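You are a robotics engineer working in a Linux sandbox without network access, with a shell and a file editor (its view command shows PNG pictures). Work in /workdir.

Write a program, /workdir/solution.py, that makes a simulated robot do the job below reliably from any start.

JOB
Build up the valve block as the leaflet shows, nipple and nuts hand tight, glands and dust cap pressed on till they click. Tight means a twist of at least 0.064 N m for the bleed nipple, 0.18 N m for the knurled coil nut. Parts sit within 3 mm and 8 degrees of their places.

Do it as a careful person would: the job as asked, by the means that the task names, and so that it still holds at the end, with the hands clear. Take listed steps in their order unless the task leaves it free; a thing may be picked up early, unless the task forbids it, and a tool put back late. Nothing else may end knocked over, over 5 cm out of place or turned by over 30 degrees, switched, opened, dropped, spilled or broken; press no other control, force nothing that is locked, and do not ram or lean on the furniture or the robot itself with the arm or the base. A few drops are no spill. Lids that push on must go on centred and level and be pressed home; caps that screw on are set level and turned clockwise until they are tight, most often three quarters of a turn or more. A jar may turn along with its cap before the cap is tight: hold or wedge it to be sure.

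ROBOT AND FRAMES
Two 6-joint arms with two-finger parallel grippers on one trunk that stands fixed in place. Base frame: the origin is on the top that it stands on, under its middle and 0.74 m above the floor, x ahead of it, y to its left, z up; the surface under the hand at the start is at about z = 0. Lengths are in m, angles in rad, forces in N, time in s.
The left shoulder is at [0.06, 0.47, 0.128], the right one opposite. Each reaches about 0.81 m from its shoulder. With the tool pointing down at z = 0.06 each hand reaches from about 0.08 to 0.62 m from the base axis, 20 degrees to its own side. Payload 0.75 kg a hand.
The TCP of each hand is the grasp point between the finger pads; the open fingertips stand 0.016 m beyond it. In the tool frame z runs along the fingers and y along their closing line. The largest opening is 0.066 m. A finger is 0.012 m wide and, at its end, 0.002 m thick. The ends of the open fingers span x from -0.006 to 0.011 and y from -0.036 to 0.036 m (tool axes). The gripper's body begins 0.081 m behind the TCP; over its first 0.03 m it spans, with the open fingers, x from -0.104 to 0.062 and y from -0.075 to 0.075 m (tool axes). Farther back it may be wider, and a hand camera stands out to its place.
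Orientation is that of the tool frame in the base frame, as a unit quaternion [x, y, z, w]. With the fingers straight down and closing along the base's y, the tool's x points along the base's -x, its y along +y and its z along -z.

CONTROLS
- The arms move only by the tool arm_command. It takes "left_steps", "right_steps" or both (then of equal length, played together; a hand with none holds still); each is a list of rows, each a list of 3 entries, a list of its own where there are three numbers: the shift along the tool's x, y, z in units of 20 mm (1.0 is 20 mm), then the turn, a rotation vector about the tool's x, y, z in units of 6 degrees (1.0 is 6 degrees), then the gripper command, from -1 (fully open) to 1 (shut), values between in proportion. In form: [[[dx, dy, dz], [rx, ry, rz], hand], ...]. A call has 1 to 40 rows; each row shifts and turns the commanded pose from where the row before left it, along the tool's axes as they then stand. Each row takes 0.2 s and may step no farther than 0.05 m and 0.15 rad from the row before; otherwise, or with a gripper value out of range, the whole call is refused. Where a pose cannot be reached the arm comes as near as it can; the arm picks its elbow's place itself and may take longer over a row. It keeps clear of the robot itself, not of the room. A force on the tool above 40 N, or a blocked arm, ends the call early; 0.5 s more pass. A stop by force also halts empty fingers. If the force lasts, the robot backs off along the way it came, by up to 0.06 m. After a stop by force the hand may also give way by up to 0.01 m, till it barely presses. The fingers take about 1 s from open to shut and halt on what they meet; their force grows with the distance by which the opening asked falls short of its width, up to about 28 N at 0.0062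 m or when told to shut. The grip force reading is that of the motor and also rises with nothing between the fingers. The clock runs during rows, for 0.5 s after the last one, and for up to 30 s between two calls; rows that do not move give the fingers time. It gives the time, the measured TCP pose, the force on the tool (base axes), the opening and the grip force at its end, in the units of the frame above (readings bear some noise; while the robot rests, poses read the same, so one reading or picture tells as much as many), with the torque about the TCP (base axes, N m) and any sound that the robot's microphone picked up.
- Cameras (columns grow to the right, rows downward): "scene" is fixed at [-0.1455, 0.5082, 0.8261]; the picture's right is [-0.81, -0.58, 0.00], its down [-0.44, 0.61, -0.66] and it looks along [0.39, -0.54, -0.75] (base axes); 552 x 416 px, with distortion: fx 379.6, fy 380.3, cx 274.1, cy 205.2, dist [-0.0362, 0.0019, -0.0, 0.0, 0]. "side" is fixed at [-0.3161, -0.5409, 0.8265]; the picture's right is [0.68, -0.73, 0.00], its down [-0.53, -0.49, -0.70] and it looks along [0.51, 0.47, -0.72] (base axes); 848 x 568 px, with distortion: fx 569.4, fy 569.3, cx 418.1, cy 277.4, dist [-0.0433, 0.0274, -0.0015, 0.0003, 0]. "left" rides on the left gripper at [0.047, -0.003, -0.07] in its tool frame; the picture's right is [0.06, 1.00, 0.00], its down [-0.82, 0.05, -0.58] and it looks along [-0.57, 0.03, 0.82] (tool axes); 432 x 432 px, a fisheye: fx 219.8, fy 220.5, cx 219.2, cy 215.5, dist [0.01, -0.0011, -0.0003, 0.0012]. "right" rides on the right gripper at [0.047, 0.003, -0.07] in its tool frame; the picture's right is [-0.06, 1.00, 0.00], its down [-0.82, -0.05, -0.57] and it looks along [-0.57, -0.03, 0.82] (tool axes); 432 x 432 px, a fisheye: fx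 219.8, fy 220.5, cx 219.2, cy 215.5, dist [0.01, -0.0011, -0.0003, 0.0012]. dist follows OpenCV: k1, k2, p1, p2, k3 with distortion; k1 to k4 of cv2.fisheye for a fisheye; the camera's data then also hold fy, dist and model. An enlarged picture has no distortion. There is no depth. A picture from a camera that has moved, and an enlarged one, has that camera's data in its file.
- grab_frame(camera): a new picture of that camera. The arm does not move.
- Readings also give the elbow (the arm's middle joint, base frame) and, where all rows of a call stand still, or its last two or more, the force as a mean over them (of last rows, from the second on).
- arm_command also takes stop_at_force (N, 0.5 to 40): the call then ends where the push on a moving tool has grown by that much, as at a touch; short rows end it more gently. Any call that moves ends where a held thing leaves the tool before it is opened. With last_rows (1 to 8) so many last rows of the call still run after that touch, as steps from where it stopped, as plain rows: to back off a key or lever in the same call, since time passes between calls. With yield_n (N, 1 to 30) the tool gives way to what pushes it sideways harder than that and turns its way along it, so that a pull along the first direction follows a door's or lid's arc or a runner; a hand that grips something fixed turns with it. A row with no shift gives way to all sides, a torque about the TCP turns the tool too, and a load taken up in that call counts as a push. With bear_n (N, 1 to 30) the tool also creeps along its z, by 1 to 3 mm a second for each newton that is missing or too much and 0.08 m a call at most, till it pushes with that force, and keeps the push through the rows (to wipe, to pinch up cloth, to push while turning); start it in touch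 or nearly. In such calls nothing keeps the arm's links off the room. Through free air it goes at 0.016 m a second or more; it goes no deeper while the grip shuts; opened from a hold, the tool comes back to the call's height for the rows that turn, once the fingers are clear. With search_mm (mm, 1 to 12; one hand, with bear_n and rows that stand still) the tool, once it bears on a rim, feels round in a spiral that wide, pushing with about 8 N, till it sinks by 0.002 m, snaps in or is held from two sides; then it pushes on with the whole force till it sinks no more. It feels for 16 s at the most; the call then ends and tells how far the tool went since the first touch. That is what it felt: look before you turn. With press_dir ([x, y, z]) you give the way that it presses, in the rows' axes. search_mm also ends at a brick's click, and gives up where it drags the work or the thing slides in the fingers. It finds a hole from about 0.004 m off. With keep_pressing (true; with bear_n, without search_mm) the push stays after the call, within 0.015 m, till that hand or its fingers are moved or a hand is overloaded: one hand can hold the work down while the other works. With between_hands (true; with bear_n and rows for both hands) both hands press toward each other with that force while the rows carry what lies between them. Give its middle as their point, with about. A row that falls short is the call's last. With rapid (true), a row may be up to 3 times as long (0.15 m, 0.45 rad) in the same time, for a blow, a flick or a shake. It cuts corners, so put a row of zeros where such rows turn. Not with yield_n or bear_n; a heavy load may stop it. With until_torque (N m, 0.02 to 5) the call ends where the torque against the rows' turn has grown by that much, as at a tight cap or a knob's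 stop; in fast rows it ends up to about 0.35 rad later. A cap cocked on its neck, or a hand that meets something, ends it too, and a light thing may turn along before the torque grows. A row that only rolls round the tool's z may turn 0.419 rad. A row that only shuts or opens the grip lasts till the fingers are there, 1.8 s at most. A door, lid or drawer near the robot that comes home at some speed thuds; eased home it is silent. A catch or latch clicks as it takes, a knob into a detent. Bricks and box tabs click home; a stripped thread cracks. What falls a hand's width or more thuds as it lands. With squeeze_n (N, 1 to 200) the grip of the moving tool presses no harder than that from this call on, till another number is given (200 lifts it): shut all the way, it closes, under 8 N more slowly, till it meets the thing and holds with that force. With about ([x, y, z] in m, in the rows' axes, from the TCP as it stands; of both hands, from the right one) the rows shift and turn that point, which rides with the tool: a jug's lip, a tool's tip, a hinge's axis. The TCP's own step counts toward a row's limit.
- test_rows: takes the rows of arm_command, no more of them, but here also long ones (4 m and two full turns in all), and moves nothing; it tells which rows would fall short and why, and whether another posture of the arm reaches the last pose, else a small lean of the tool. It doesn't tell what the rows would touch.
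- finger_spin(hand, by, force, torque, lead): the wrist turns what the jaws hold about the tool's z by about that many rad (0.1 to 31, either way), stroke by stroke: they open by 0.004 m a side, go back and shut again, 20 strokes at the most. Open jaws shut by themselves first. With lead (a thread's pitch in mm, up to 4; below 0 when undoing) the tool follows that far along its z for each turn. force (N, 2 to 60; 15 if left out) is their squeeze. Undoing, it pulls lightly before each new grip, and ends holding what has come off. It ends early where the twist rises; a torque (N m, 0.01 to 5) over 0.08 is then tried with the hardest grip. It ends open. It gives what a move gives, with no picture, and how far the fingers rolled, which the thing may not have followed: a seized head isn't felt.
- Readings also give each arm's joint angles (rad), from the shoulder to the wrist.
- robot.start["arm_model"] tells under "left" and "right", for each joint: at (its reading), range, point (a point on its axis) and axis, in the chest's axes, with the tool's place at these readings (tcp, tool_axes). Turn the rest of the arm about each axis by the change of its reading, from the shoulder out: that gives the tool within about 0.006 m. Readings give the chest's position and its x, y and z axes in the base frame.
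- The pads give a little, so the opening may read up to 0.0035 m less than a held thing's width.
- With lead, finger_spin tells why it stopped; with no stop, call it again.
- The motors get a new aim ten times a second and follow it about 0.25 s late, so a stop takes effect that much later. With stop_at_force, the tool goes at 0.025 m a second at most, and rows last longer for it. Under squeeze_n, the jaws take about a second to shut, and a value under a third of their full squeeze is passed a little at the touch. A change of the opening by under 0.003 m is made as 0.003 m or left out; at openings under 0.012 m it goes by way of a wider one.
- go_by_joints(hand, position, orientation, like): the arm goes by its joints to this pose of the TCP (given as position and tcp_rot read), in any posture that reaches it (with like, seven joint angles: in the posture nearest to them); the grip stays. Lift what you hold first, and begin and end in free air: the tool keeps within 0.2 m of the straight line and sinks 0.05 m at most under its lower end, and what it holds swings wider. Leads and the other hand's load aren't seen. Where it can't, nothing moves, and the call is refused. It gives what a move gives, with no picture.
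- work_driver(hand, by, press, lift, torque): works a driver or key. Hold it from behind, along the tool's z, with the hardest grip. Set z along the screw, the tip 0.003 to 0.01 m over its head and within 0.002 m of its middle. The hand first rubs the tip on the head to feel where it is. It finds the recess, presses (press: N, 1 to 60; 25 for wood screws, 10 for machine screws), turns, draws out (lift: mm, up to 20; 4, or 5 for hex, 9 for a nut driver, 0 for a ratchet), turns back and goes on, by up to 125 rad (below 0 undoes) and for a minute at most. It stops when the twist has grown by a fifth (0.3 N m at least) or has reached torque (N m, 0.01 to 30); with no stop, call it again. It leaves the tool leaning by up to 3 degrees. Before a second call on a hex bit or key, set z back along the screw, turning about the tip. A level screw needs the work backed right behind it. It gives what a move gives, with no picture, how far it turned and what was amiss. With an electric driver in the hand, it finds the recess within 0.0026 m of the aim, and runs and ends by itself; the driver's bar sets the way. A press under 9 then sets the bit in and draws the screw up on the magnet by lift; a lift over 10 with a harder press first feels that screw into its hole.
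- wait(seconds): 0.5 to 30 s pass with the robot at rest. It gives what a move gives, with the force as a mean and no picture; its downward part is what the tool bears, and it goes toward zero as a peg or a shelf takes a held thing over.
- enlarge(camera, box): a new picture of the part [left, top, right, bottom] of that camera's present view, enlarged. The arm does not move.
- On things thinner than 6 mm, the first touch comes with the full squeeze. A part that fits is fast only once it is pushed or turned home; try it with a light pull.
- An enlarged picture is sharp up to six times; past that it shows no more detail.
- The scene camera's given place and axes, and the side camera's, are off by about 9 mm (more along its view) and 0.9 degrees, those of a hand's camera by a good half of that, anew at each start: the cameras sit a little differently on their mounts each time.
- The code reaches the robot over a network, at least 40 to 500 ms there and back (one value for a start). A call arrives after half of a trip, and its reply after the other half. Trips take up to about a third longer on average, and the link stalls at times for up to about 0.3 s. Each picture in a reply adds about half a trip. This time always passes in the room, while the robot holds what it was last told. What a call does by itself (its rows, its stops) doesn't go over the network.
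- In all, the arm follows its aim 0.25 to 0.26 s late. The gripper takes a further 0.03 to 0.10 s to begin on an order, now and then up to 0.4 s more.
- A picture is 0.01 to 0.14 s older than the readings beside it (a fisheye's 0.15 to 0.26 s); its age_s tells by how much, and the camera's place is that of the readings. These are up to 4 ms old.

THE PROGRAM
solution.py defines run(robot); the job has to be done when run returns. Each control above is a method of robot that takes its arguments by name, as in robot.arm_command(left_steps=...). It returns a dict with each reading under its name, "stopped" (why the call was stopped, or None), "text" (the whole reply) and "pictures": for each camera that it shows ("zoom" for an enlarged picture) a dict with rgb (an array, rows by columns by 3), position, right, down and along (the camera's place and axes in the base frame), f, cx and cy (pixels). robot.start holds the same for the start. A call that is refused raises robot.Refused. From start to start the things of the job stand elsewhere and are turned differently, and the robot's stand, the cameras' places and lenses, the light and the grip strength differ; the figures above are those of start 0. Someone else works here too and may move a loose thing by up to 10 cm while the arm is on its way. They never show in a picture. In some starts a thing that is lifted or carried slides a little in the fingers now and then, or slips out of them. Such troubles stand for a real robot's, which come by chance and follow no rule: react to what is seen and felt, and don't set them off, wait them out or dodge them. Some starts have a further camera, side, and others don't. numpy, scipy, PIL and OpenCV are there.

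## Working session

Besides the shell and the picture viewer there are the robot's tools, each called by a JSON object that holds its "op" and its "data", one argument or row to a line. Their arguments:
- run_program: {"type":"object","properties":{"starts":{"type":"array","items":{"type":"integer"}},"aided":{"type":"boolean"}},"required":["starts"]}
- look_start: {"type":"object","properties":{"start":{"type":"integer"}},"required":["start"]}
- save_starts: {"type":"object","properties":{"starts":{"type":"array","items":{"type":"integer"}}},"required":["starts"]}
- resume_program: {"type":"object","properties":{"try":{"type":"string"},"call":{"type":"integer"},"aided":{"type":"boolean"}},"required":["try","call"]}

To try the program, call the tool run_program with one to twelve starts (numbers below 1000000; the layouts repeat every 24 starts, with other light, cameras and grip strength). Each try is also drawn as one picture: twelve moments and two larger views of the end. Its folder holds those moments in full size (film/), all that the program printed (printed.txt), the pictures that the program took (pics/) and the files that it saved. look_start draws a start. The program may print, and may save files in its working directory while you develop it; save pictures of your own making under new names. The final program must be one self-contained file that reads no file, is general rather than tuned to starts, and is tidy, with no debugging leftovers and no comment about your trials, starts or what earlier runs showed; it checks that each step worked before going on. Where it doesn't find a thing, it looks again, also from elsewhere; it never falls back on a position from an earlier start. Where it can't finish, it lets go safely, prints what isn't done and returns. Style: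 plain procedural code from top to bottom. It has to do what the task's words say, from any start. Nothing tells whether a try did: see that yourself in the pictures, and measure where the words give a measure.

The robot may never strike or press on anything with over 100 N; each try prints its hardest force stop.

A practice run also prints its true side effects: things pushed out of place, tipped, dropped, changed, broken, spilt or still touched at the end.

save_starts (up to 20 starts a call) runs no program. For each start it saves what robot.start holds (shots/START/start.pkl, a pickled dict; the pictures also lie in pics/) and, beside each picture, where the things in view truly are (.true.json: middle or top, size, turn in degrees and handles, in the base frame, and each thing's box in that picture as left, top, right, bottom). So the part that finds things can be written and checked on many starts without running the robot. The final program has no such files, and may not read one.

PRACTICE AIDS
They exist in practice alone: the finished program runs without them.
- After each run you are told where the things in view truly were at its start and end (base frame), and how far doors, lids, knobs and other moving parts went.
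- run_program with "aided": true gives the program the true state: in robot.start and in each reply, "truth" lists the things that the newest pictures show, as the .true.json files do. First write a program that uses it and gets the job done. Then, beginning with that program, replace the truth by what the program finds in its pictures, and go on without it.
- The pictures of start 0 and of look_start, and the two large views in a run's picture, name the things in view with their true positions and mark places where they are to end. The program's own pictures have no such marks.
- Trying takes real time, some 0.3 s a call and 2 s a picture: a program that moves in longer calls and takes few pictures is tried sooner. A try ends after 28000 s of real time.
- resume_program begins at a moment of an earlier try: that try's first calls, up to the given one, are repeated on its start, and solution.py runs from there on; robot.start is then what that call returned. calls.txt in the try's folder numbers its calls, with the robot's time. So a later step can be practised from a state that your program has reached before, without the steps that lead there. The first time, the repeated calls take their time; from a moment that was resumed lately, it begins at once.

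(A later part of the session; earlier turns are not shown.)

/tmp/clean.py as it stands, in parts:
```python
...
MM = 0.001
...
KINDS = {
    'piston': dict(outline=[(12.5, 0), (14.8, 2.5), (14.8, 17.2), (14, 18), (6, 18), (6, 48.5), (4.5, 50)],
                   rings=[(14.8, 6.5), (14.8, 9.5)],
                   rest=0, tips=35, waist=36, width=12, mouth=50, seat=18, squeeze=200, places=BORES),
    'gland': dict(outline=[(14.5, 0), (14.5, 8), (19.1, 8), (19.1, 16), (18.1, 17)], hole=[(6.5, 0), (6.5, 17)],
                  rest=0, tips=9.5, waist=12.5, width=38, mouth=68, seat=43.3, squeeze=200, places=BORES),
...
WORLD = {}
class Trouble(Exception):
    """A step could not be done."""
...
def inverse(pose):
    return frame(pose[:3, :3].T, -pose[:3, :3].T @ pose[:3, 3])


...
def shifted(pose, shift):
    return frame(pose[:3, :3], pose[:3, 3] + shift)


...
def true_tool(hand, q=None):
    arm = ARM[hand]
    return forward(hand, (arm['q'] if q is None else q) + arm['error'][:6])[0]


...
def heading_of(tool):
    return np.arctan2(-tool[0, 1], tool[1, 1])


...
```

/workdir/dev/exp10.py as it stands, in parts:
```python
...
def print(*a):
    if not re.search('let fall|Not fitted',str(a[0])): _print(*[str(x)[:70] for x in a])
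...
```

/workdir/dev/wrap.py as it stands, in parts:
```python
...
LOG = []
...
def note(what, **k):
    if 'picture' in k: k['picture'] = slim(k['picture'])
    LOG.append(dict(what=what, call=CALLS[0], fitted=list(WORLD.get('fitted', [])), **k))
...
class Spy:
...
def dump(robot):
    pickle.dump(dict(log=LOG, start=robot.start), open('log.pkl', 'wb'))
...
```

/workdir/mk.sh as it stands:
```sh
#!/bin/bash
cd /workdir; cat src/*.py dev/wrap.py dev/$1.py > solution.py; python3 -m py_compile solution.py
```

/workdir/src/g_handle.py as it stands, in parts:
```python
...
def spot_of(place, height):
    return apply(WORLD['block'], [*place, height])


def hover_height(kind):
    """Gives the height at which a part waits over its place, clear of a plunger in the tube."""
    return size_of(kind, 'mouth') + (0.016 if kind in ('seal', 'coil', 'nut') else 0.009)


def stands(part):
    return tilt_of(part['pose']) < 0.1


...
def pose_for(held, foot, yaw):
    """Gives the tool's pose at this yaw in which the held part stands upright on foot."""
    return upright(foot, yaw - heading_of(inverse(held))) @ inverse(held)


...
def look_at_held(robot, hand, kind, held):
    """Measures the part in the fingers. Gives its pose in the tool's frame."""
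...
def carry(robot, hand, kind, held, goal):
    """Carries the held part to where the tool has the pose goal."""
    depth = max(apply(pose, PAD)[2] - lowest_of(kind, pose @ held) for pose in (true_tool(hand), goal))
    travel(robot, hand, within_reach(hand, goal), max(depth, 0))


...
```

```bash
cd /workdir && sed -n 320,600p src/g_handle.py; cat src/h_check.py
```

```text
def look_at_held(robot, hand, kind, held):
    """Measures the part in the fingers. Gives its pose in the tool's frame."""
    if not holding(hand):
        raise Trouble('it has slipped out of the fingers')
    picture = photograph_around(robot, hand, extent(kind, true_tool(hand) @ held), 0.006)
    now = measure_held(picture, kind, held, inverse(true_mount(hand)))
    note('held', kind=kind, before=held, now=now, share=max(LOG[-1]['fits'], key=lambda f: f[2])[1], picture=picture,
         pose=true_tool(hand) @ now, hand=hand, mount=true_mount(hand))
    return now


def carry(robot, hand, kind, held, goal):
    """Carries the held part to where the tool has the pose goal."""
    depth = max(apply(pose, PAD)[2] - lowest_of(kind, pose @ held) for pose in (true_tool(hand), goal))
    travel(robot, hand, within_reach(hand, goal), max(depth, 0))


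def let_go(robot, hand, kind):
    WORLD['held'] = None
    ease(robot, hand)
    set_fingers(robot, hand, size_of(kind, 'width') + SPARE)
    rise(robot, hand, height_of(kind) - size_of(kind, 'tips') + 0.01)


def set_down(robot, hand, kind, held, way):
    """Carries the held part to a free spot, measures it once more and sets it down. Gives its pose."""
    carry(robot, hand, kind, held, shifted(way['put'], [0, 0, 0.025]))
    held = look_at_held(robot, hand, kind, held)
    goal = resting(kind, held, way['put'][:3, :3], way['spot'])
    above = within_reach(hand, shifted(goal, [0, 0, 0.015]))
    go(robot, hand, above, 0.005)
    settle(robot, hand, joints_for(hand, above), held[:3, 3], 0.001, 0.002, 4)
    come_down(robot, hand, goal, held[:3, 3])
    let_go(robot, hand, kind)
    WORLD['lost'] = np.r_[way['spot'], 0]
    return goal @ held


# ---------------------------------------------------------------- fitting a part

def picture_of_block(robot, hand, place, more):
    corners = [(place[0] + x, y, BLOCK_TOP) for x in (-0.05, 0.05) for y in (-0.05, 0.05)]
    return photograph_around(robot, hand, np.vstack([apply(WORLD['block'], corners), more]), 0.02)


def block_in(picture, cover):
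    """Gives the block's pose as it shows in this picture, past the thing that the points of cover enclose."""
    picture = dict(picture, fingers=picture['fingers'].copy())
    pixels = project(picture, apply(inverse(picture['pose']), cover))
    cv2.fillConvexPoly(picture['fingers'], cv2.convexHull(pixels.astype(np.int32)), 1)
    seen, share = fit(picture, inverse(picture['pose']) @ WORLD['block'], block_model,
                      (0.001, 0.001, 0.0005, 0.003, 0.003, 0.004), (5, 4, 3, 2, 2))
    note('block', share=share, picture=picture, pose=picture['pose'] @ seen,
         change=inverse(WORLD['block']) @ picture['pose'] @ seen)
    return picture['pose'] @ seen if share > 0.5 else WORLD['block']


def foot_height(hand, held):
    return (true_tool(hand) @ held)[2, 3]


def enter(robot, hand, kind, held, goal):
    """Sets the held part's foot over the pose goal and lowers it by the shoulder alone, so that it keeps its line."""
    arm, foot = ARM[hand], held[:3, 3]
    over = swung_to(hand, joints_for(hand, goal @ inverse(held), arm['q']), foot, hover_height(kind))
    shiver(robot, hand, over, np.ones(6))
    settle(robot, hand, over, foot, 0.0025, 0.003)
    for allowed_miss, heights in ((0.0004, [0.003]), (0.0006, [-0.004, -0.007, -0.01, -0.013])):
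        if take_aim(robot, hand, foot, goal[:3, 3], allowed_miss) > 0.002:
            raise Trouble('the arm could not take aim')
        start, level = arm['q'], foot_height(hand, held)
        rest = arm['aim'].copy()
        rest[1] = start[1] - sag(hand, start)[1] + SLIDING[1]
        for height in goal[2, 3] + np.array(heights):
            if height < level:
                levels = np.linspace(level, height, 2 + int((level - height) / 0.002))[1:]
                play(robot, hand, [rest + swung_to(hand, start, foot, level) - start for level in levels])
                level = height
            note('enter', gap=(true_tool(hand) @ held)[:3, 3] - goal[:3, 3])
            if foot_height(hand, held) < goal[2, 3] - 0.003:
                return True
    return False


def lower(robot, hand, held, goal, height):
    """Moves the held part's foot straight down to this height. Tells whether it gets there with a light push."""
    for push in (0, 4, 8):
        go(robot, hand, shifted(goal, [0, 0, height - goal[2, 3]]) @ inverse(held), 0.004, push=push)
        note('lower', to=height, push=push, gap=(true_tool(hand) @ held)[:3, 3] - np.r_[goal[:2, 3], 0])
        if WORLD['clicked'] or foot_height(hand, held) < height + 0.004:
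            return True
        if blocked(hand):
            break
    return False


def holds_fast(robot, hand, held):
    """Tells whether the held part stays down under a light pull."""
    low = foot_height(hand, held)
    bear_down(robot, hand, -4)
    note('pull', low=low, z=foot_height(hand, held))
    return foot_height(hand, held) < low + 0.003


def slide_home(robot, hand, kind, held, goal):
    """Lowers a part that has entered its place and presses it on if it has to click. Tells whether it is down."""
    seat = size_of(kind, 'seat') + (0.002 if kind in ('plunger', 'seal') + CLICKING else 0)
    start = foot_height(hand, held)
    for height in np.linspace(start, seat, 2 + int(abs(start - seat) / 0.014))[1:]:
        if not lower(robot, hand, held, goal, height) and foot_height(hand, held) > seat + 0.007:
            return False
    if kind in CLICKING:
        set_fingers(robot, hand, 0, squeeze_n=200)
        for force in (8, 14, 20, 26, 30):
            if not WORLD['clicked']:
                bear_down(robot, hand, force)
        WORLD['fast'] = WORLD['clicked']
    return True


def swing(robot, hand, pose, centre, angle, pitch=0.0, push=0.0):
    """Turns the tool from pose about the upright through centre, following a thread. Gives the last pose."""
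    way, q = [], ARM[hand]['q']
    count = int(abs(angle) / 0.13) + 1
    for _ in range(count):
        pose = shifted(turned(pose, centre, angle / count), [0, 0, pitch * MM * angle / count / (2 * np.pi)])
        q = joints_for(hand, pose, q)
        way.append(q)
    follow(robot, hand, way, push)
    return pose


def try_to_fit(robot, hand, kind, held, goal):
    """Sets the held part in at the pose goal, and gives a thread its first turn. Tells whether it went in."""
    WORLD['clicked'] = False
    entered = enter(robot, hand, kind, held, goal)
    if kind not in THREADS:
        return entered and slide_home(robot, hand, kind, held, goal)
    swing(robot, hand, true_tool(hand), goal[:3, 3], -FIRST_TURN, THREADS[kind]['pitch'], 2)
    WORLD['turned'] = FIRST_TURN
    return holds_fast(robot, hand, held)


def put_in(robot, way, place, held):
    """Carries the held part over its place and sets it in, with a few tries."""
    hand, kind, yaw = way['hand'], way['part']['kind'], heading_of(way['put'])
    hover = spot_of(place, hover_height(kind))
    carry(robot, hand, kind, held, pose_for(held, hover, yaw))
    for aside in ((0, 0), (0, 0), (0.8, 0), (-0.8, 0), (0, 0.8), (0, -0.8)):
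        held = WORLD['held'] = look_at_held(robot, hand, kind, held)
        if reach_left(hand, pose_for(held, hover, yaw)) < -0.004 or held[:3, 2] @ way['held'][:3, 2] < np.cos(0.33):
            break
        block = block_in(picture_of_block(robot, hand, place, spot_of(place, 0)), extent(kind, true_tool(hand) @ held))
        mouth = apply(block, [*(place + np.array(aside) * MM), size_of(kind, 'mouth')])
        goal = upright(mouth, yaw_of(block) + COIL_TURN) if kind == 'coil' else pose_for(held, mouth, yaw) @ held
        try:
            if try_to_fit(robot, hand, kind, held, goal):
                let_go(robot, hand, kind)
                return
        except Trouble as trouble:
            print('%s: %s' % (kind, trouble))
            note('trouble', kind=kind, why=str(trouble))
            if not holding(hand):
                raise
        rise(robot, hand, hover[2] + 0.004 - foot_height(hand, held), 0.005)
        go(robot, hand, within_reach(hand, pose_for(held, hover + [0, 0, 0.004], yaw)), 0.005)
        fix_aim(robot, hand)
    raise Trouble('it would not go in')


def fetch(robot, kind, place):
    """Takes a loose part of this kind and puts it in its place. A fallen or cramped one is first set up elsewhere."""
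    parts = [part for part in WORLD['parts'] if part['kind'] == kind]
    if not parts:
        raise Trouble('none was found')
    for _ in range(6):
        parts = [part for part in parts if part.get('fell')][:1] or parts
        if parts[0].get('fell'):
            examine(robot, 'left' if parts[0]['pose'][1, 3] > 0 else 'right', parts[0])
        looked = WORLD['busy']
        way = plan(robot, parts, place)
        part, hand = way['part'], way['hand']
        if stands(part):
            look_at_part(robot, hand, part, heading_of(way['take']))
        elif hand != looked:
            examine(robot, hand, part)
        way = plan(robot, [part], place, [hand])
        held = WORLD['held'] = grip(robot, way)
        WORLD['parts'] = [other for other in WORLD['parts'] if other is not part]
        rise(robot, hand, 0.03)
        if 'spot' not in way:
            return put_in(robot, way, place, held)
        parts = [dict(kind=kind, pose=set_down(robot, hand, kind, held, way), ground=0.0, fell=True)]
        WORLD['parts'] += parts
    raise Trouble('it could not be set upright')


def seat_again(robot, kind, place, seen):
    """Grips a part that is in its place but not home, turns it true and presses it down."""
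    part = dict(kind=kind, pose=upright(seen[:3, 3], yaw_of(seen)), ground=BLOCK_TOP, place=place)
    way = plan(robot, [part], place)
    hand, held = way['hand'], grip(robot, way)
    if kind == 'coil':
        swing(robot, hand, true_tool(hand), seen[:3, 3], roll_of(hand, way['put']) - roll_of(hand, way['take']))
    WORLD['clicked'] = False
    slide_home(robot, hand, kind, held, upright(seen[:3, 3], yaw_of(true_tool(hand) @ held)))
    bear_down(robot, hand, 10)
    if kind in CLICKING and not WORLD['clicked']:
        WORLD['fast'] = holds_fast(robot, hand, held)
    let_go(robot, hand, kind)


# ---------------------------------------------------------------- screwing

AXLE = np.array([0.002, 0, PAD[2]])     # where a screw's axis lies between the fingertips
SPARE_TURNING = 0.008


def screwing_pose(hand, kind, centre, roll):
    axes = tool_axes(bearing(hand, centre) + roll)
    return frame(axes, np.r_[centre[:2], THREADS[kind]['tips'] * MM] - axes @ AXLE)


def free_arc(hand, kind, place):
    """Gives the longest range of rolls in which the hand can turn round a threaded part."""
    things, points = standing_things([place]), hand_points(size_of(kind, 'width') + SPARE_TURNING)
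    best, first = (0, 0), None
    for roll in np.arange(-2.6, 2.61, 0.1):
        pose = screwing_pose(hand, kind, spot_of(place, 0), roll)
        if reach_left(hand, shifted(pose, [0, 0, 0.02])) < 0 or clearance(apply(pose, points), things, True) < 0.002:
            first = None
            continue
        first = roll if first is None else first
        best = max(best, (first, roll), key=lambda arc: arc[1] - arc[0])
    return best


def screwing_hand(kind, place):
    def liking(hand):
        low, high = free_arc(hand, kind, place)
        return high - low + (hand == WORLD['busy'])
    return max(HANDS, key=liking)


def tighten(robot, hand, kind, place, seen):
    """Screws a started part down, stroke by stroke, till the wrist feels that it is tight."""
    arm, thread, centre = ARM[hand], THREADS[kind], seen[:3, 3]
    low, high = free_arc(hand, kind, place)
    roll = high - (high + bearing(hand, centre) - yaw_of(seen) - np.pi / 2) % thread['flats']
    note('arc', low=low, high=high, roll=roll)
    come_over(robot, hand, kind, screwing_pose(hand, kind, centre, roll), centre[2] + height_of(kind), AXLE)
    come_down(robot, hand, screwing_pose(hand, kind, centre, roll), AXLE)
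    running, hits = [0.04], 0
    for _ in range(60):
        shut_on(robot, hand, kind)
        pose = true_tool(hand)
        while roll > low + 0.01 and hits < 3 and apply(true_tool(hand), AXLE)[2] < apply(pose, AXLE)[2] + 0.0025:
            step = min(roll - low, 0.05 if hits else np.clip(thread['turn'] - WORLD['turned'], 0.125, 2.1))
            pose = swing(robot, hand, pose, centre, -step, thread['pitch'])
            roll, WORLD['turned'] = roll - step, WORLD['turned'] + step
            twist = arm['reply'][hand + '_wrist_torque'][2]
            hits = hits + 1 if twist - np.median(running) > thread['twist'] else 0
            if twist < 0.12:
                running.append(twist)
            note('twist', turned=WORLD['turned'], twist=twist, z=apply(true_tool(hand), AXLE)[2])
        ease(robot, hand)
        set_fingers(robot, hand, size_of(kind, 'width') + SPARE_TURNING)
        fix_aim(robot, hand)
        if hits >= 3 or WORLD['turned'] > thread['turn'] + 16:
            break
        back = (high - roll) // thread['flats'] * thread['flats']
        pose = shifted(screwing_pose(hand, kind, centre, roll), [0, 0, 0.002])
        creep(robot, hand, joints_for(hand, pose, arm['q']), AXLE, 0.003, 0.003)
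        swing(robot, hand, pose, centre, back)
        roll += back
        creep(robot, hand, joints_for(hand, screwing_pose(hand, kind, centre, roll), arm['q']), AXLE, 0.002, 0.002)
    rise(robot, hand, 0.025)
    WORLD['fast'] = hits >= 3

# ---------------------------------------------------------------- checking a place

ON_AXIS = (0.0002, 0.0002, 0.003, 0.002, 0.002, 0.1)


def face_points(kind):
    inner, outer, height = np.array(FACES[kind][:3]) * MM
    return np.vstack([circle(0, 0, height, inner + share * (outer - inner), 20)[0] for share in (0.35, 0.55, 0.75)])


def tube_is_empty(picture, tube):
    """Tells whether that part of a tube's inner rim shows which a plunger would hide. tube: its pose."""
    points, directions = circle(0, 0, TUBE_TOP, 0.0055, 48)
    seen = inverse(picture['pose']) @ tube
    far = hidden(points, inverse(seen)[:3, 3], posts_of('plunger', (0, 0, size_of('plunger', 'seat')), -0.0006))
    return edge_match(picture, seen, (points[far], directions[far])) >= 0.8 * far.sum()


def measure_in_place(picture, block, kind, place, known=False):
    """Looks for a part on the axis of its place. Gives its pose in the block's frame, or None."""
    lens, seat = inverse(picture['pose']) @ block, size_of(kind, 'seat')
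    rim = {'piston': BLOCK_TOP, 'gland': BLOCK_TOP, 'nipple': BLOCK_TOP, 'plunger': TUBE_TOP}.get(kind, 0)

    def match(height):
        pose = lens @ upright([*place, height])
        edges = part_model(kind, rim - height, False)(inverse(pose)[:3, 3])
        colour = share_of(picture, FACES[kind][3], apply(block, face_points(kind) + [*place, height]))
        head_start = 0.15 * (kind not in THREADS and abs(height - seat) < 0.002)
        return edge_match(picture, pose, edges) / len(edges[0]) * (0.5 + colour) + head_start

    height = seat if known else max(np.arange(seat - 0.003, size_of(kind, 'mouth') + 0.002, 0.0007), key=match)
    seen = lens @ upright([*place, height])
    if kind in ('nipple', 'coil'):
        seen = best_turn(picture, kind, seen, 0.15 * (kind == 'coil'))
    seen, share = fit(picture, seen, part_model(kind, rim - height), ON_AXIS, (5, 3, 2, 2))
    colour = share_of(picture, FACES[kind][3], apply(picture['pose'] @ seen, face_points(kind)))
    note('seen', kind=kind, place=place, share=share, colour=colour, match=match(height), local=inverse(lens) @ seen)
    if kind == 'plunger':
        there = not tube_is_empty(picture, block @ upright([*place, 0]))
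    else:
        there = colour > 0.5 and match(height) > (0.7 if kind == 'coil' else 0.4)
    return inverse(lens) @ seen if known or there and share > (0.25 if kind == 'seal' else 0.39) else None


def look_at_place(robot, hand, kind, place, known, yaw=None):
    foot = spot_of(place, size_of(kind, 'seat'))
    height = max(0.213, foot[2] + height_of(kind) + 0.11)
    travel(robot, hand, viewpoint(hand, foot, height, 0.07, yaw), opening=FULLY_OPEN)
    fix_aim(robot, hand)
    cover = extent(kind, upright(foot))
    picture = picture_of_block(robot, hand, place, cover)
    block = block_in(picture, cover)
    note('after', kind=kind, place=place, picture=picture, block=block)
    return block, measure_in_place(picture, block, kind, place, known)


def is_square(seen, middle):
    return abs(wrap(yaw_of(seen) - middle)) < np.radians(5)


def inspect(robot, hand, kind, place, known=False):
    """Looks at a place on the block, from a second side too if the part seems to be missing or turned.

    Gives the block's pose and that of the part in it, if there is one.
    """
    make_way(robot, hand)
    block, seen = look_at_place(robot, hand, kind, place, known)
    if seen is None or kind == 'coil' and not is_square(seen, COIL_TURN * (not known)):
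        first, tool = seen, true_tool(hand)
        yaw = heading_of(tool) - np.copysign(1.6, roll_of(hand, tool))
        block, seen = look_at_place(robot, hand, kind, place, known, yaw)
        if first is not None and seen is not None and abs(wrap(yaw_of(first) - yaw_of(seen))) < 0.25:
            seen = seen @ upright([0, 0, 0], wrap(yaw_of(first) - yaw_of(seen)) / 2)
    return block, seen


def is_home(kind, seen, slack):
    square = kind != 'coil' or is_square(seen, COIL_TURN)
    fast = WORLD['fast'] or kind not in (*THREADS, *CLICKING)
    return square and fast and seen[2, 3] < size_of(kind, 'seat') + slack


# ---------------------------------------------------------------- the job

ATTEMPTS = 10


def persist(robot, step, *arguments):
    """Runs a step, and up to twice more if it meets trouble."""
    for _ in range(2):
        try:
            return step(robot, *arguments)
        except Trouble as trouble:
            print('Once more, since %s' % trouble)
            note('trouble', kind='persist', why=str(trouble)); checkpoint('trouble')
    return step(robot, *arguments)


def come_free(robot):
    """Frees the working hand and lifts it. A loose part that it still holds is set down on the table."""
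    hand, kind = WORLD['busy'], WORLD['kind']
    ease(robot, hand)
    if holding(hand) and WORLD['held'] is not None:
        rise(robot, hand, 0.03)
        for way in ways_to_set_down(kind, hand, WORLD['held'], free_spots(hand, None), standing_things())[:20]:
            if allowed(robot, hand, way['put']):
                set_down(robot, hand, kind, WORLD['held'], way)
                break
    WORLD['held'] = None
    set_fingers(robot, hand, ARM[hand]['reply'][hand + '_opening'] + SPARE)
    rise(robot, hand, 0.03)


def assemble(robot, kind, place):
    """Fits a part, looks whether it is home and goes on from what is seen till it is."""
    WORLD['kind'], seen, slack, troubles = kind, None, 0.0035, 0
    for attempt in range(ATTEMPTS):
        try:
            if seen is None:
                WORLD['fast'], WORLD['turned'], troubles = False, 0.0, 0
                fetch(robot, kind, place)
            elif kind in THREADS:
                tighten(robot, WORLD['busy'], kind, place, block @ seen)
                slack = 0.005
            else:
                seat_again(robot, kind, place, block @ seen)
                slack = 0.005
        except Trouble as trouble:
            print('%s: %s' % (kind, trouble))
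            note('trouble', kind=kind, why=str(trouble)); checkpoint('trouble')
            WORLD['lost'], troubles = true_tool(WORLD['busy'])[:3, 3] * [1, 1, 0], troubles + (seen is not None)
            persist(robot, come_free)
        hand = screwing_hand(kind, place) if kind in THREADS and not WORLD['fast'] else WORLD['busy']
        block, seen = persist(robot, inspect, hand, kind, place)
        if seen is not None and is_home(kind, seen, slack):
            WORLD['fitted'].append((kind, place))
            checkpoint(kind)
            return
        if seen is None or troubles > 1:
            seen = None
            persist(robot, survey, attempt)
    raise Trouble('the %s could not be fitted' % kind)


def true_up_coil(robot, place):
    """Looks whether a nut has taken its coil too far round. If so, turns the coil back and tightens the nut anew."""
    for _ in range(3):
        block, seen = persist(robot, inspect, WORLD['busy'], 'coil', place, True)
        if abs(yaw_of(seen)) < np.radians(6.5) and WORLD['fast']:
            return
        try:
            WORLD['fast'], WORLD['turned'] = False, THREADS['nut']['turn']
            if abs(yaw_of(seen)) > np.radians(4):
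                seat_again(robot, 'coil', place, block @ seen)
            block, seen = inspect(robot, screwing_hand('nut', place), 'nut', place, True)
            tighten(robot, WORLD['busy'], 'nut', place, block @ seen)
        except Trouble as trouble:
            print('coil: %s' % trouble)
            note('trouble', kind='coil', why=str(trouble)); checkpoint('trouble')
            persist(robot, come_free)
    print('Not sure: a coil may stand turned, or its nut may be loose.')


def build_up(robot):
    for hand in HANDS:
        fix_aim(robot, hand)
    for hand in HANDS:
        persist(robot, calibrate_hand, hand)
    WORLD['lost'] = WORLD['block'][:3, 3]
    for attempt in range(3):
        if any(missing_of(kind) for kind in KINDS):
            persist(robot, survey, attempt)
    checkpoint('survey')
    for kind in KINDS:
        for place in KINDS[kind]['places']:
            assemble(robot, kind, place)
            if kind == 'nut':
                true_up_coil(robot, place)


def run(robot):
    learn_arms(robot.start)
    WORLD.clear()
    WORLD.update(parts=[], racks=[], decoys=[], fitted=[], views=[], leaflet=BEHIND_BLOCK,
                 busy='right', kind=None, held=None, clicked=False)
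    try:
        try:
            build_up(robot)
        except Exception as trouble:
            print('Giving up: %s' % trouble)
            note('fatal', text=traceback.format_exc()); checkpoint('failed')
            persist(robot, come_free)
        persist(robot, park, WORLD['busy'])
    except (Trouble, robot.Refused) as trouble:
        print('The hand could not be taken aside: %s' % trouble)
    undone = [kind for kind in KINDS for place in KINDS[kind]['places'] if (kind, place) not in WORLD['fitted']]
    print('Not fitted: %s.' % ', '.join(undone) if undone else 'All parts are fitted.')
```

```bash
cd /workdir && cat dev/wrap.py && cat dev/exp10.py && ./mk.sh exp6 && time python3 dev/fake.py 3 10 2>&1 | tail -15
```

```text
import pickle, time, traceback
np.set_printoptions(precision=2, suppress=True, linewidth=200)
LOG = []
def slim(p): return {k: v for k, v in p.items() if k not in ('soft', 'edges', 'fingers', 'colours')}
def note(what, **k):
    if 'picture' in k: k['picture'] = slim(k['picture'])
    LOG.append(dict(what=what, call=CALLS[0], fitted=list(WORLD.get('fitted', [])), **k))
CALLS = [0]
class Spy:
    def __init__(s, r): s.r = r; s.start = r.start; s.Refused = r.Refused
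    def __getattr__(s, name):
        def f(**k):
            try: out = getattr(s.r, name)(**k)
            except s.Refused as e:
                LOG.append(dict(what='refused', name=name, args=k, text=str(e), call=CALLS[0])); raise
            CALLS[0] += 1
            LOG.append(dict(what='call', name=name, call=CALLS[0], args={a: (len(b) if a.endswith('steps') else b) for a, b in k.items()}, out={a: b for a, b in out.items() if a != 'pictures'},
                            aim={h: ARM[h]['aim'] for h in ARM}))
            return out
        return f
def checkpoint(tag):
    LOG.append(dict(what='state', tag=tag, call=CALLS[0], state=pickle.dumps(({h: {k: v for k, v in a.items() if k != 'lens'} for h, a in ARM.items()}, {k: v for k, v in WORLD.items() if k != 'usual'}))))
    if tag == 'survey': LOG[-1]['usual'] = {k: (v * 255).astype(np.uint8) for k, v in WORLD['usual'].items()}
def dump(robot):
    pickle.dump(dict(log=LOG, start=robot.start), open('log.pkl', 'wb'))
def restore(robot):
    import base64, zlib
    S=pickle.loads(zlib.decompress(base64.b85decode(STATES)))
    def gap(s):
        if 'left_joint angles' in robot.start: return sum(np.abs(np.array(robot.start[h+'_joint angles'])[JOINTS]-s[0][h]['q']).sum() for h in HANDS)
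        C=camera_pose(robot.start['pictures']['zoom']); ARM.update(s[0])
        return min(np.abs(forward(h,s[0][h]['q'])[0]@s[0][h]['mount']-C).sum() for h in HANDS)
    A,W,X=min(S,key=gap); ARM.update(A); WORLD.update(W); WORLD['usual']={k:v/np.float32(255) for k,v in W['usual'].items()}
    for h in HANDS: ARM[h]['lens']['rgb']=np.zeros((432,432,3),np.uint8)
    return X
def truth_near(reply,place,name):
    c=[t for t in reply.get('truth') or [] if name in t['name'] and np.hypot(t['centre'][0]-place[0],t['centre'][1]-place[1])<.02]
    return c[0] if c else None
SLIP=dict(rows=None)
_play=play
def play(robot,hand,aims,opening=None,**options):
    arm=ARM[hand]
    if SLIP['rows'] is not None and WORLD['held'] is not None and holding(hand) and opening is None:
        passed=rows_for(hand,aims)[1]
        if len(passed)>SLIP['rows']:
            n=SLIP['rows']; SLIP['rows']=None; w=arm['reply'][hand+'_opening']
            if n: _play(robot,hand,passed[:n])
            _play(robot,hand,passed[n:n+3],w+.007); _play(robot,hand,[arm['aim']],0); arm['unsure']=True
            raise Trouble('let fall')
        SLIP['rows']-=len(passed)
    return _play(robot,hand,aims,opening,**options)
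def build_up(robot):
    rng=np.random.default_rng(int(abs(robot.start['left_position'][0]*1e5+robot.start['right_position'][1]*1e6))+SEED)
    for hand in HANDS: fix_aim(robot,hand)
    for hand in HANDS: calibrate_hand(robot,hand)
    WORLD['lost']=WORLD['block'][:3,3]; survey(robot,0); checkpoint('survey')
    for kind,place,drop in TEST:
        if kind=='gland' and ('piston',place) not in WORLD['fitted'] or kind=='cap' and ('nipple',place) not in WORLD['fitted'] or kind=='nut' and ('coil',place) not in WORLD['fitted']: continue
        SLIP['rows']=int(rng.integers(7,24)) if drop else None
        try: assemble(robot,kind,place)
        except Trouble as e:
            print('%d %s'%(CALLS[0],e)); checkpoint('failed'); WORLD['parts']=[p for p in WORLD['parts'] if not p.get('fell')]; WORLD['fitted'].append((kind,(9,9)))
SEED=1; TEST=[(k,p,k!='seal') for k in ('piston','gland','seal','coil','nut') for p in KINDS[k]['places'][:2]]
_home=is_home
def is_home(kind,seen,slack): return kind=='nut' or _home(kind,seen,slack)
_print=print
def print(*a):
    if not re.search('let fall|Not fitted',str(a[0])): _print(*[str(x)[:70] for x in a])
_run=run
def run(robot):
    robot=Spy(robot)
    try: _run(robot)
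    except Exception: _print(traceback.format_exc()[-500:])
    finally: dump(robot)
    for l in LOG:
        if l['what']=='fatal' and 'Trouble:' not in l['text']: _print(l['text'][-500:])
ATTEMPTS=6
   coil right 1.24 lean -0.12 take -24 put -32 
   coil right 1.24 lean -0.12 take -24 put -32 
   coil right 0.72 lean 0.00 take -22 put -28 
   coil right 0.72 lean 0.00 take -22 put -28 
   coil right 1.56 lean 0.00 take 73 put 74 
   coil right 1.56 lean 0.00 take 73 put 74 
   nut right 0.89 lean -0.12 take 20 put 49 
   nut right 0.89 lean -0.12 take 20 put 49 
     arc -2.6 2.6
   nut right 1.02 lean 0.00 take 8 put 49 
   nut right 0.52 lean 0.00 take 8 put 49 
     arc -2.6 2.6
   nut right 1.41 lean 0.00 take -106 put 52 
   nut right 1.41 lean 0.00 take -106 put 52 
     arc -2.6 2.6
real	2m31.213s
user	2m30.471s
sys	0m0.354s
```

```bash
cd /workdir && cat src/d_room.py src/f_parts.py
```

```text
# ---------------------------------------------------------------- keeping clear

MAST = (np.array([0, 0, 0.087]), np.array([-0.163, 0, 0.571]))
CARRY = 0.128       # a thing or fingertip at this height passes over everything on the table
BEHIND_BLOCK = upright([0, 0.13, 0])    # the room beyond is kept out of till the leaflet has been seen


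def box_points(xs, ys, zs, step=14):
    grid = np.meshgrid(*[np.linspace(a, b, int((b - a) / step) + 2) for a, b in (xs, ys)], zs)
    return np.stack(grid, axis=-1).reshape(-1, 3) * MM


BODY = np.vstack([box_points((-28, 28), (-75, 75), (-72, -111)), box_points((-106, -42), (-24, 24), (-88, -150)),
                  box_points((42, 63), (-20, 20), (-56, -95)), box_points((-35, 35), (-35, 35), (-150, -210), 30)])


def hand_points(gap):
    corners = finger_outline(gap)
    finger = np.vstack([corners] + [corners[a] + (corners[b] - corners[a]) * share for share in (0.25, 0.5, 0.75)
                                    for a, b in ((2, 5), (3, 7), (5, 9), (7, 11), (2, 3), (5, 7), (2, 7))])
    return np.vstack([finger, finger * [1, -1, 1], BODY])


def cylinders_of(kind, pose):
    """Gives upright cylinders (x, y, top, radius) that together hold a part at this pose."""
    corners = np.array(KINDS[kind]['outline'] + [(30, 20), (30, 36)] * (kind == 'coil')) * MM
    if abs(pose[2, 2]) < 0.99:
        corners = np.vstack([corners, (corners[1:] + corners[:-1]) / 2])
    middles = apply(pose, corners[:, 1:] * [0, 0, 1])
    return [(x, y, z + radius * np.sin(tilt_of(pose)), radius + MM)
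            for (x, y, z), radius in zip(middles, corners[:, 0])]


def lowest_of(kind, pose):
    radii, heights = np.array(KINDS[kind]['outline']).T * MM
    return (pose[2, 3] + heights * pose[2, 2] - radii * np.sin(tilt_of(pose))).min()


def standing_things(leave_out=(), skip=None):
    """Gives all that stands on the table or the block as cylinders (x, y, top, radius)."""
    things = [(0, 0, 0.045, 0.047), (0, 0, 0.1, 0.036)]
    for hand in HANDS:
        things += [(*ARM[hand]['shoulder'][:2], 0.02, 0.105), (*ARM[hand]['shoulder'][:2], 0.16, 0.055)]
    things += WORLD['racks']
    for part in WORLD['parts']:
        if part is not skip:
            things += cylinders_of(part['kind'], part['pose'])
    if 'block' in WORLD:
        posts = [(*tube, 0, TUBE_TOP, 0.008, 0) for tube in TUBES]
        for kind, place in WORLD['fitted']:
            posts += posts_of(kind, (*place, size_of(kind, 'seat')), 0.001)
        things += [(*apply(WORLD['block'], [x, y, 0])[:2], high, radius)
                   for x, y, _, high, radius, _ in posts if (x, y) not in leave_out]
    return np.array(things)


def distance_to(points, things):
    near = things[(things[:, 2] > points[:, 2].min() - 0.03)
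                  & (np.linalg.norm(things[:, :2] - points[:, :2].mean(axis=0), axis=1) < things[:, 3] + 0.2)]
    low = points[points[:, 2] < 0.19]
    aside = np.hypot(low[:, None, 0] - near[:, 0], low[:, None, 1] - near[:, 1]) - near[:, 3]
    return np.maximum(aside, low[:, None, 2] - near[:, 2]).min(initial=1.0)


def distance_to_block(points):
    x, y, z = apply(inverse(WORLD['block']), points).T
    return min(np.max([abs(x) - BLOCK_HALF[0], abs(y) - BLOCK_HALF[1], z - BLOCK_TOP], axis=0).min(),
               np.max([abs(x) - 0.117, abs(y) - 0.043, z - 0.009], axis=0).min())


def distance_to_leaflet(points):
    x, y, z = apply(inverse(WORLD['block'] @ WORLD['leaflet']), points).T
    return np.max([0.89 * (0.45 * z - y) - 0.005, abs(x) - 0.22, z - 0.29], axis=0).min()


def clearance(points, things, over_block=False):
    """Gives how near the hand's points come to the things, the mast, the table, the block and the leaflet."""
    body, way = points[-len(BODY):], MAST[1] - MAST[0]
    along = np.clip((points - MAST[0]) @ way / (way @ way), 0, 1)
    rooms = [distance_to(points, things), body[:, 2].min(),
             np.linalg.norm(points - MAST[0] - along[:, None] * way, axis=1).min() - 0.026]
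    if 'block' in WORLD:
        rooms += [distance_to_block(body if over_block else points), distance_to_leaflet(points)]
    return min(rooms)


def discomfort(room):
    """Turns a clearance into a cost that is nil from 25 mm on and steep under 5 mm."""
    return max(0, 0.025 - room) / 0.025 + max(0, 0.005 - room) / 0.001


def travel(robot, hand, goal, hanging=0.0, opening=None):
    """Moves up, across and down to goal by the clearest of a few ways. hanging: a load's depth under the tips."""
    arm = ARM[hand]
    if arm['unsure']:
        go(robot, hand, within_reach(hand, shifted(true_tool(hand), [0, 0, 0.02])))
        fix_aim(robot, hand)
    here, things = true_tool(hand), standing_things()
    points = hand_points(max(arm['reply'][hand + '_opening'], opening or 0))

    def raised(pose):
        return within_reach(hand, shifted(pose, [0, 0, max(0, CARRY + hanging - apply(pose, points)[:, 2].min())]))

    corners = [arm['q'], joints_for(hand, raised(here), arm['q']), joints_for(hand, raised(goal))]
    corners.append(joints_for(hand, goal, corners[2]))
    a, b = true_tool(hand, corners[1]), true_tool(hand, corners[2])
    detours = [[]]
    for x in (0.2, 0.25):
        for y in (0.1, 0.22):
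            for share in (0, 0.5, 1):
                place = [x, y * arm['side'], max(a[2, 3], b[2, 3])]
                roll = roll_of(hand, a) + share * (roll_of(hand, b) - roll_of(hand, a))
                detours.append([joints_for(hand, frame(tool_axes(bearing(hand, place) + roll), place))])
    best = None
    for detour in detours:
        stops = [corners[1], *detour, corners[2]]
        across = [q for start, end in zip(stops, stops[1:]) for q in straight(hand, start, end)]
        rooms = [clearance(apply(true_tool(hand, q), points), things) for q in across]
        shortfall = min(0.008, rooms[0], rooms[-1]) - min(rooms)
        if best is None or shortfall < best[0]:
            best = shortfall, across
        if shortfall < 0.002:
            break
    way = straight(hand, corners[0], corners[1], 0.015) if np.abs(corners[1] - corners[0]).max() > 0.01 else []
    way += best[1]
    if np.abs(corners[3] - corners[2]).max() > 0.001:
        way += straight(hand, corners[2], corners[3], 0.02)
    follow(robot, hand, way, opening=opening)


def viewpoint(hand, spot, height, aside, liked=None):
    """Gives a clear tool pose whose camera looks down on spot from this height and so far from aside."""
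    things, points = standing_things(), hand_points(FULLY_OPEN)
    heading = bearing(hand, spot)
    roll = roll_of(hand, true_tool(hand)) if liked is None else wrap(liked - heading)
    choices = []
    for yaw in heading + np.r_[roll, np.arange(-2.7, 2.71, 0.3)]:
        axes = tool_axes(yaw)
        eye = np.r_[np.asarray(spot)[:2], 0] + rot_z(yaw) @ [-aside, 0, height]
        wanted = frame(axes, eye - axes @ ARM[hand]['mount'][:3, 3])
        pose = within_reach(hand, wanted)
        cramped = reach_left(hand, pose) < 0 or np.linalg.norm(pose[:2, 3] - ARM[hand]['shoulder'][:2]) < 0.15
        cost = discomfort(clearance(apply(pose, points), things)) + 30 * np.linalg.norm(pose[:3, 3] - wanted[:3, 3])
        choices.append((cost + 0.2 * abs(roll_of(hand, pose) - roll) + 50 * cramped, pose))
    return min(choices, key=lambda choice: choice[0])[1]


def park(robot, hand):
    place = [0.24, 0.41 * ARM[hand]['side'], 0.27]
    roll = np.clip(roll_of(hand, true_tool(hand)), -1, 1)
    travel(robot, hand, frame(tool_axes(bearing(hand, place) + roll), place))


def make_way(robot, hand):
    """Takes the other hand aside before this one works."""
    if WORLD.get('busy') not in (None, hand):
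        park(robot, WORLD['busy'])
    WORLD['busy'] = hand


# ---------------------------------------------------------------- finding the parts

STANDING = (0.02, 0.02, 0.002, 0.003, 0.003, 0.15)
RACK_TOP = 0.0305
TABLE = (np.array([-0.13, -0.48]), (400, 640))      # the corner and the size in cells of the area that is searched
CELL = 0.0015

# The face that shows from above: its inner and outer radius and its height in mm, its colour and
# the least match that counts. The parts that are easiest to tell come first.
FACES = {'gland': (6.4, 18.5, 17, 'red', 0.55), 'seal': (9.2, 13.5, 5, 'green', 0.5),
         'coil': (9, 18.3, 40, 'black', 0.5), 'cap': (0, 6.8, 13, 'orange', 0.4),
         'nut': (0, 12.3, 22, 'brass', 0.72), 'piston': (6, 14.3, 18, 'brass', 0.5),
         'plunger': (0, 4.6, 46, 'steel', 0.5), 'nipple': (3.5, 7.2, 21, 'brass', 0.3)}


def extent(kind, pose):
    radius, height = np.max(KINDS[kind]['outline'], axis=0) * MM
    radius = 0.03 if kind == 'coil' else radius
    return apply(pose, np.vstack([circle(0, 0, z, radius, 12)[0] for z in (0, height)]))


def edge_match(picture, pose, edges):
    """Gives how clearly the picture shows these edges of a thing at this pose in the camera's frame."""
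    pixels, normals = edge_normals(picture, pose, *edges)
    there = unhidden(picture, pixels)
    maps = edges_of(picture)
    return sum(maps[k][v, u] for (u, v), k in zip(np.round(pixels[there]).astype(int), direction_bins(normals[there])))


def turn_match(picture, kind, seen):
    """Gives how well a nipple's hexagon, or a coil's connector and label, match at this pose in the camera's frame."""
    eye = inverse(seen)[:3, 3]
    edges = visible(key_edges(kind, eye), eye, posts_of(kind))
    if kind == 'nipple':
        return edge_match(picture, seen, edges)
    wall = np.vstack([circle(0, 0, z, 0.019, 72)[0] for z in (0.012, 0.02, 0.028)])
    wall = wall[(wall[:, :2] @ eye[:2] > 0.019 * 0.028)]
    label = wall[wall[:, 1] < -0.019 * np.cos(LABEL)]
    yellow = share_of(picture, 'yellow', apply(picture['pose'] @ seen, label))
    grey = share_of(picture, 'grey', apply(picture['pose'] @ seen, circle(0, 0.024, 0.036, 0.003, 8)[0]))
    outline = edge_match(picture, seen, edges) / max(24, len(edges[0])) ** 0.5 / 5
    return outline * (0.4 + 0.6 * grey) + 2 * (yellow - 0.3) * len(label) / (len(wall) + 20)


def best_turn(picture, kind, seen, trust=0.0):
    """Turns a nipple or a coil about its axis to where it matches best. trust favours the given turn."""
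    turns = np.radians(np.arange(-30, 30, 2) if kind == 'nipple' else np.arange(0, 360, 1.5))
    matches = [turn_match(picture, kind, seen @ upright([0, 0, 0], turn)) for turn in turns]
    return seen @ upright([0, 0, 0], turns[np.argmax(matches + trust * np.exp(-(wrap(turns) / 0.2) ** 2))])


def sunk_of(kind, pose):
    """Gives how far a part is hidden in its rack."""
    racked = kind in ('plunger', 'nipple') and tilt_of(pose) < 0.1 and abs(pose[2, 3] - size_of(kind, 'rest')) < 0.004
    return RACK_TOP - MM - pose[2, 3] if racked else -1.0


def measure(picture, kind, foot, yaw, reach):
    """Fits a standing part near foot. Gives its pose and the share of its edges that agree."""
    sunk = sunk_of(kind, upright(foot))
    seen = inverse(picture['pose']) @ upright(foot, yaw)
    seen = slid(picture, seen, part_model(kind, sunk, False), reach, LEVEL)
    seen, share = fit(picture, seen, part_model(kind, sunk, False), STANDING, (5, 3, 2, 2))
    if kind in ('nipple', 'coil'):
        seen = slid(picture, best_turn(picture, kind, seen), part_model(kind, sunk), 12, LEVEL)
        seen, share = fit(picture, seen, part_model(kind, sunk), STANDING, (4, 3, 2, 2))
    return picture['pose'] @ seen, share


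def colours_of(picture):
    """Sorts the pixels by the colours that occur on the table."""
    if 'colours' not in picture:
        hue, depth, light = cv2.split(cv2.cvtColor(cv2.GaussianBlur(picture['rgb'], (0, 0), 0.7), cv2.COLOR_RGB2HSV))
        blue = (hue > 95) & (hue < 120) & (depth > 45)
        usual_depth, usual_light = (np.median(layer[blue]) if blue.any() else 70 for layer in (depth, light))
        dull = np.where((hue > 85) & (hue < 135), depth < 0.6 * usual_depth, depth < 60)
        picture['colours'] = dict(
            dull=dull, bare=blue & ~dull & (light > 0.6 * usual_light),
            blue=blue, red=((hue < 8) | (hue > 172)) & (depth > 70), green=(hue > 50) & (hue < 88) & (depth > 70),
            orange=(hue > 7) & (hue < 16) & (depth > 150), black=(light < 120) & (depth < 60) | (light < 35),
            brass=(hue > 14) & (hue < 40) & (depth > 40) | (light > 235) & (depth < 50),
            steel=(depth < 50) & (light > 80), grey=depth < 55, yellow=(hue > 14) & (hue < 42) & (depth > 80),
            wood=(hue > 10) & (hue < 24) & (depth > 70))
    return picture['colours']


def face_match(picture, kind, foot_height):
    """Gives for each cell of the table how well the picture shows the top face of such a part there."""
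    inner, outer, height = np.array(FACES[kind][:3]) * MM
    where = (foot_height + height, TABLE[0], TABLE[1], CELL)
    layers = np.dstack([colours_of(picture)[FACES[kind][3]], picture['fingers'] == 0]).astype(np.float32)
    colour, seen = cv2.split(top_view(picture, layers, *where))
    view = top_view(picture, picture['soft'], *where)
    slope = (cv2.Sobel(view, cv2.CV_32F, 1, 0) + 1j * cv2.Sobel(view, cv2.CV_32F, 0, 1)) / 8
    edges = (slope ** 2).sum(axis=2) / ((np.abs(slope) ** 2).sum(axis=2) + 60)
    x, y = np.meshgrid(*[np.arange(-15, 16) * CELL] * 2)
    radius, across = np.hypot(x, y), np.exp(2j * np.arctan2(y, x))
    face = (radius >= inner) & (radius <= outer)
    rims = sum(np.exp(-((radius - rim) / CELL) ** 2) for rim in (inner, outer) if rim)
    rims = rims / rims.sum() * across
    roundness = cv2.filter2D(edges.real, -1, rims.real) + cv2.filter2D(edges.imag, -1, rims.imag)
    seen = cv2.filter2D(seen, -1, face / face.sum()) > 0.95
    return np.where(seen, np.maximum(roundness, 0) * cv2.filter2D(colour, -1, face / face.sum()), -1)


def share_of(picture, colour, points):
    """Gives the share of these points that show in this colour."""
    pixels = project(picture, apply(inverse(picture['pose']), points.reshape(-1, 3)))
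    u, v = np.round(pixels[unhidden(picture, pixels)]).astype(int).T
    return colours_of(picture)[colour][v, u].sum() / max(len(u), 1)


def open_table(place):
    """Tells whether a place lies beside the block and the leaflet."""
    local = apply(inverse(WORLD['block']), place)
    x, y, _ = apply(inverse(WORLD['leaflet']), local)
    return (abs(local[0]) > 0.119 or abs(local[1]) > 0.052) and (abs(x) > 0.21 or y < 0)


def missing_of(kind):
    """Gives how many parts of this kind are neither fitted nor known to lie somewhere."""
    kinds = [part['kind'] for part in WORLD['parts']] + [fitted for fitted, _ in WORLD['fitted']]
    return len(KINDS[kind]['places']) - kinds.count(kind)


def find_standing(pictures, kind, earlier):
    """Adds the standing parts of this kind to the loose parts. earlier: where parts stood when last looked for."""
    rest = size_of(kind, 'rest')
    matches = np.array([face_match(picture, kind, rest) for picture in pictures])
    nearby = np.array([cv2.dilate(match, np.ones((3, 3))) for match in matches])
    second, best = np.sort(nearby, axis=0)[-2:]
    both = (2 * best + np.where(second < 0, 0.6 * best, second)) / 3 + 0.1 * matches.max(axis=0)
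    peaks = np.argwhere((both == cv2.dilate(both, np.ones((15, 15)))) & (both > FACES[kind][4]))
    for v, u in sorted(peaks, key=lambda peak: -both[tuple(peak)]):
        foot = np.r_[TABLE[0] + np.array([u, v]) * CELL, rest]
        clearest = [pictures[i] for i in np.argsort(-nearby[:, v, u])[:2]]
        taken = any(np.linalg.norm(foot[:2] - part['pose'][:2, 3]) < 0.02 for part in WORLD['parts'])
        racked = max(share_of(picture, 'wood', circle(*foot[:2], RACK_TOP, 0.017)[0]) for picture in clearest) > 0.45
        if not missing_of(kind) or taken or not open_table(foot) or rest and not racked:
            continue
        pose, share = max((measure(picture, kind, foot, 0.0, 4) for picture in clearest), key=lambda result: result[1])
        note('candidate', kind=kind, foot=foot, match=both[v, u], share=share)
        foot = np.r_[pose[:2, 3], rest]
        new = earlier is not None and all(np.linalg.norm(foot - other) > 0.008 for other in earlier)
        if share > (0.62 if new and kind in ('nipple', 'plunger') else 0.35):
            WORLD['parts'].append(dict(kind=kind, pose=upright(foot, yaw_of(pose)), ground=0.0, fell=new and not rest))
            if rest:
                WORLD['racks'].append((*pose[:2, 3], RACK_TOP, 0.036))


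def find_leaflet(pictures):
    """Finds the leaflet's lower edge: a long strip behind the block in which no picture shows the table."""
    corner, size, step = np.array([-0.35, -0.6]), (250, 300), 0.004
    layers = [np.dstack([p['fingers'] == 0, colours_of(p)['blue'] & (p['fingers'] == 0)]) for p in pictures]
    seen, bare = cv2.split(np.max([top_view(picture, layer.astype(np.float32), 0, corner, size, step)
                                   for picture, layer in zip(pictures, layers)], axis=0))
    cells = np.stack(np.meshgrid(np.arange(size[0]), np.arange(size[1]), 0), axis=-1)[:, :, 0] * step + [*corner, 0]
    x, y, _ = np.moveaxis(apply(inverse(WORLD['block']), cells), -1, 0)
    behind = (abs(x) < 0.2) & (y > 0.1) & (y < 0.35)
    guesses = []
    for yaw in yaw_of(WORLD['block']) + np.radians(np.arange(-36, 37, 2)):
        x, y, _ = np.moveaxis((cells[:121, :121] - cells[60, 60]) @ rot_z(yaw), -1, 0)
        paper = (abs(x) < 0.21) & (y > 0) & (y < 0.03)
        rim = (abs(x) < 0.23) & (y > -0.02) & (y < 0.03) & ~paper
        match = cv2.filter2D(seen - 2 * bare, -1, paper / paper.sum() - rim / rim.sum()) * behind
        guesses.append((match.max(), upright(cells[np.unravel_index(match.argmax(), match.shape)], yaw)))
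    match, pose = max(guesses, key=lambda guess: guess[0])
    note('leaflet', match=match, pose=inverse(WORLD['block']) @ pose)
    if match > 1:
        WORLD['leaflet'] = inverse(WORLD['block']) @ pose
```

```bash
cd /workdir && cat > dev/exp11.py <<'EOF'
SLIDE=dict(piston=9,gland=3.5,nipple=4,cap=3,plunger=6,seal=0,coil=12,nut=8)
T=dict(done=set(),rng=None)
_grip=grip
def grip(robot,way):
    part=way['part']; kind=part['kind']; n=sum(k==kind for k,_ in WORLD['fitted'])
    if 'place' in part or not stands(part) or (kind,n,'slide') in T['done'] or n!=0 or not SLIDE[kind]: return _grip(robot,way)
    T['done'].add((kind,n,'slide'))
    dz=SLIDE[kind]*MM*T['rng'].uniform(.6,1)
    held=_grip(robot,dict(way,take=shifted(way['take'],[0,0,dz])))
    wrong=inverse(true_tool(way['hand']))@shifted(true_tool(way['hand'])@held,[0,0,dz])
    note('emul',kind=kind,true=held,wrong=wrong,dz=dz)
    return wrong
_put_in=put_in
def put_in(robot,way,place,held):
    kind=way['part']['kind']; n=sum(k==kind for k,_ in WORLD['fitted'])
    if (kind,n,'down') not in T['done'] and n==len(KINDS[kind]['places'])-1:
        T['done'].add((kind,n,'down'))
        if T['rng'].uniform()<.55:
            hover=spot_of(place,hover_height(kind))
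            carry(robot,way['hand'],kind,held,pose_for(held,hover,heading_of(way['put'])))
            WORLD['held']=look_at_held(robot,way['hand'],kind,held)
            raise Trouble('forced')
    return _put_in(robot,way,place,held)
_run=run
def run(robot):
    T['rng']=np.random.default_rng(int(abs(robot.start['left_position'][0]*1e5+robot.start['right_position'][1]*1e6)))
    robot=Spy(robot)
    try: _run(robot)
    except Exception: print(traceback.format_exc()[-500:])
    finally: dump(robot)
    for l in LOG:
        if l['what']=='fatal' and 'Trouble:' not in l['text']: print(l['text'][-500:])
EOF
./mk.sh exp11 && cp -r src dev/src_ctx11a
```

```text
(no output)
```

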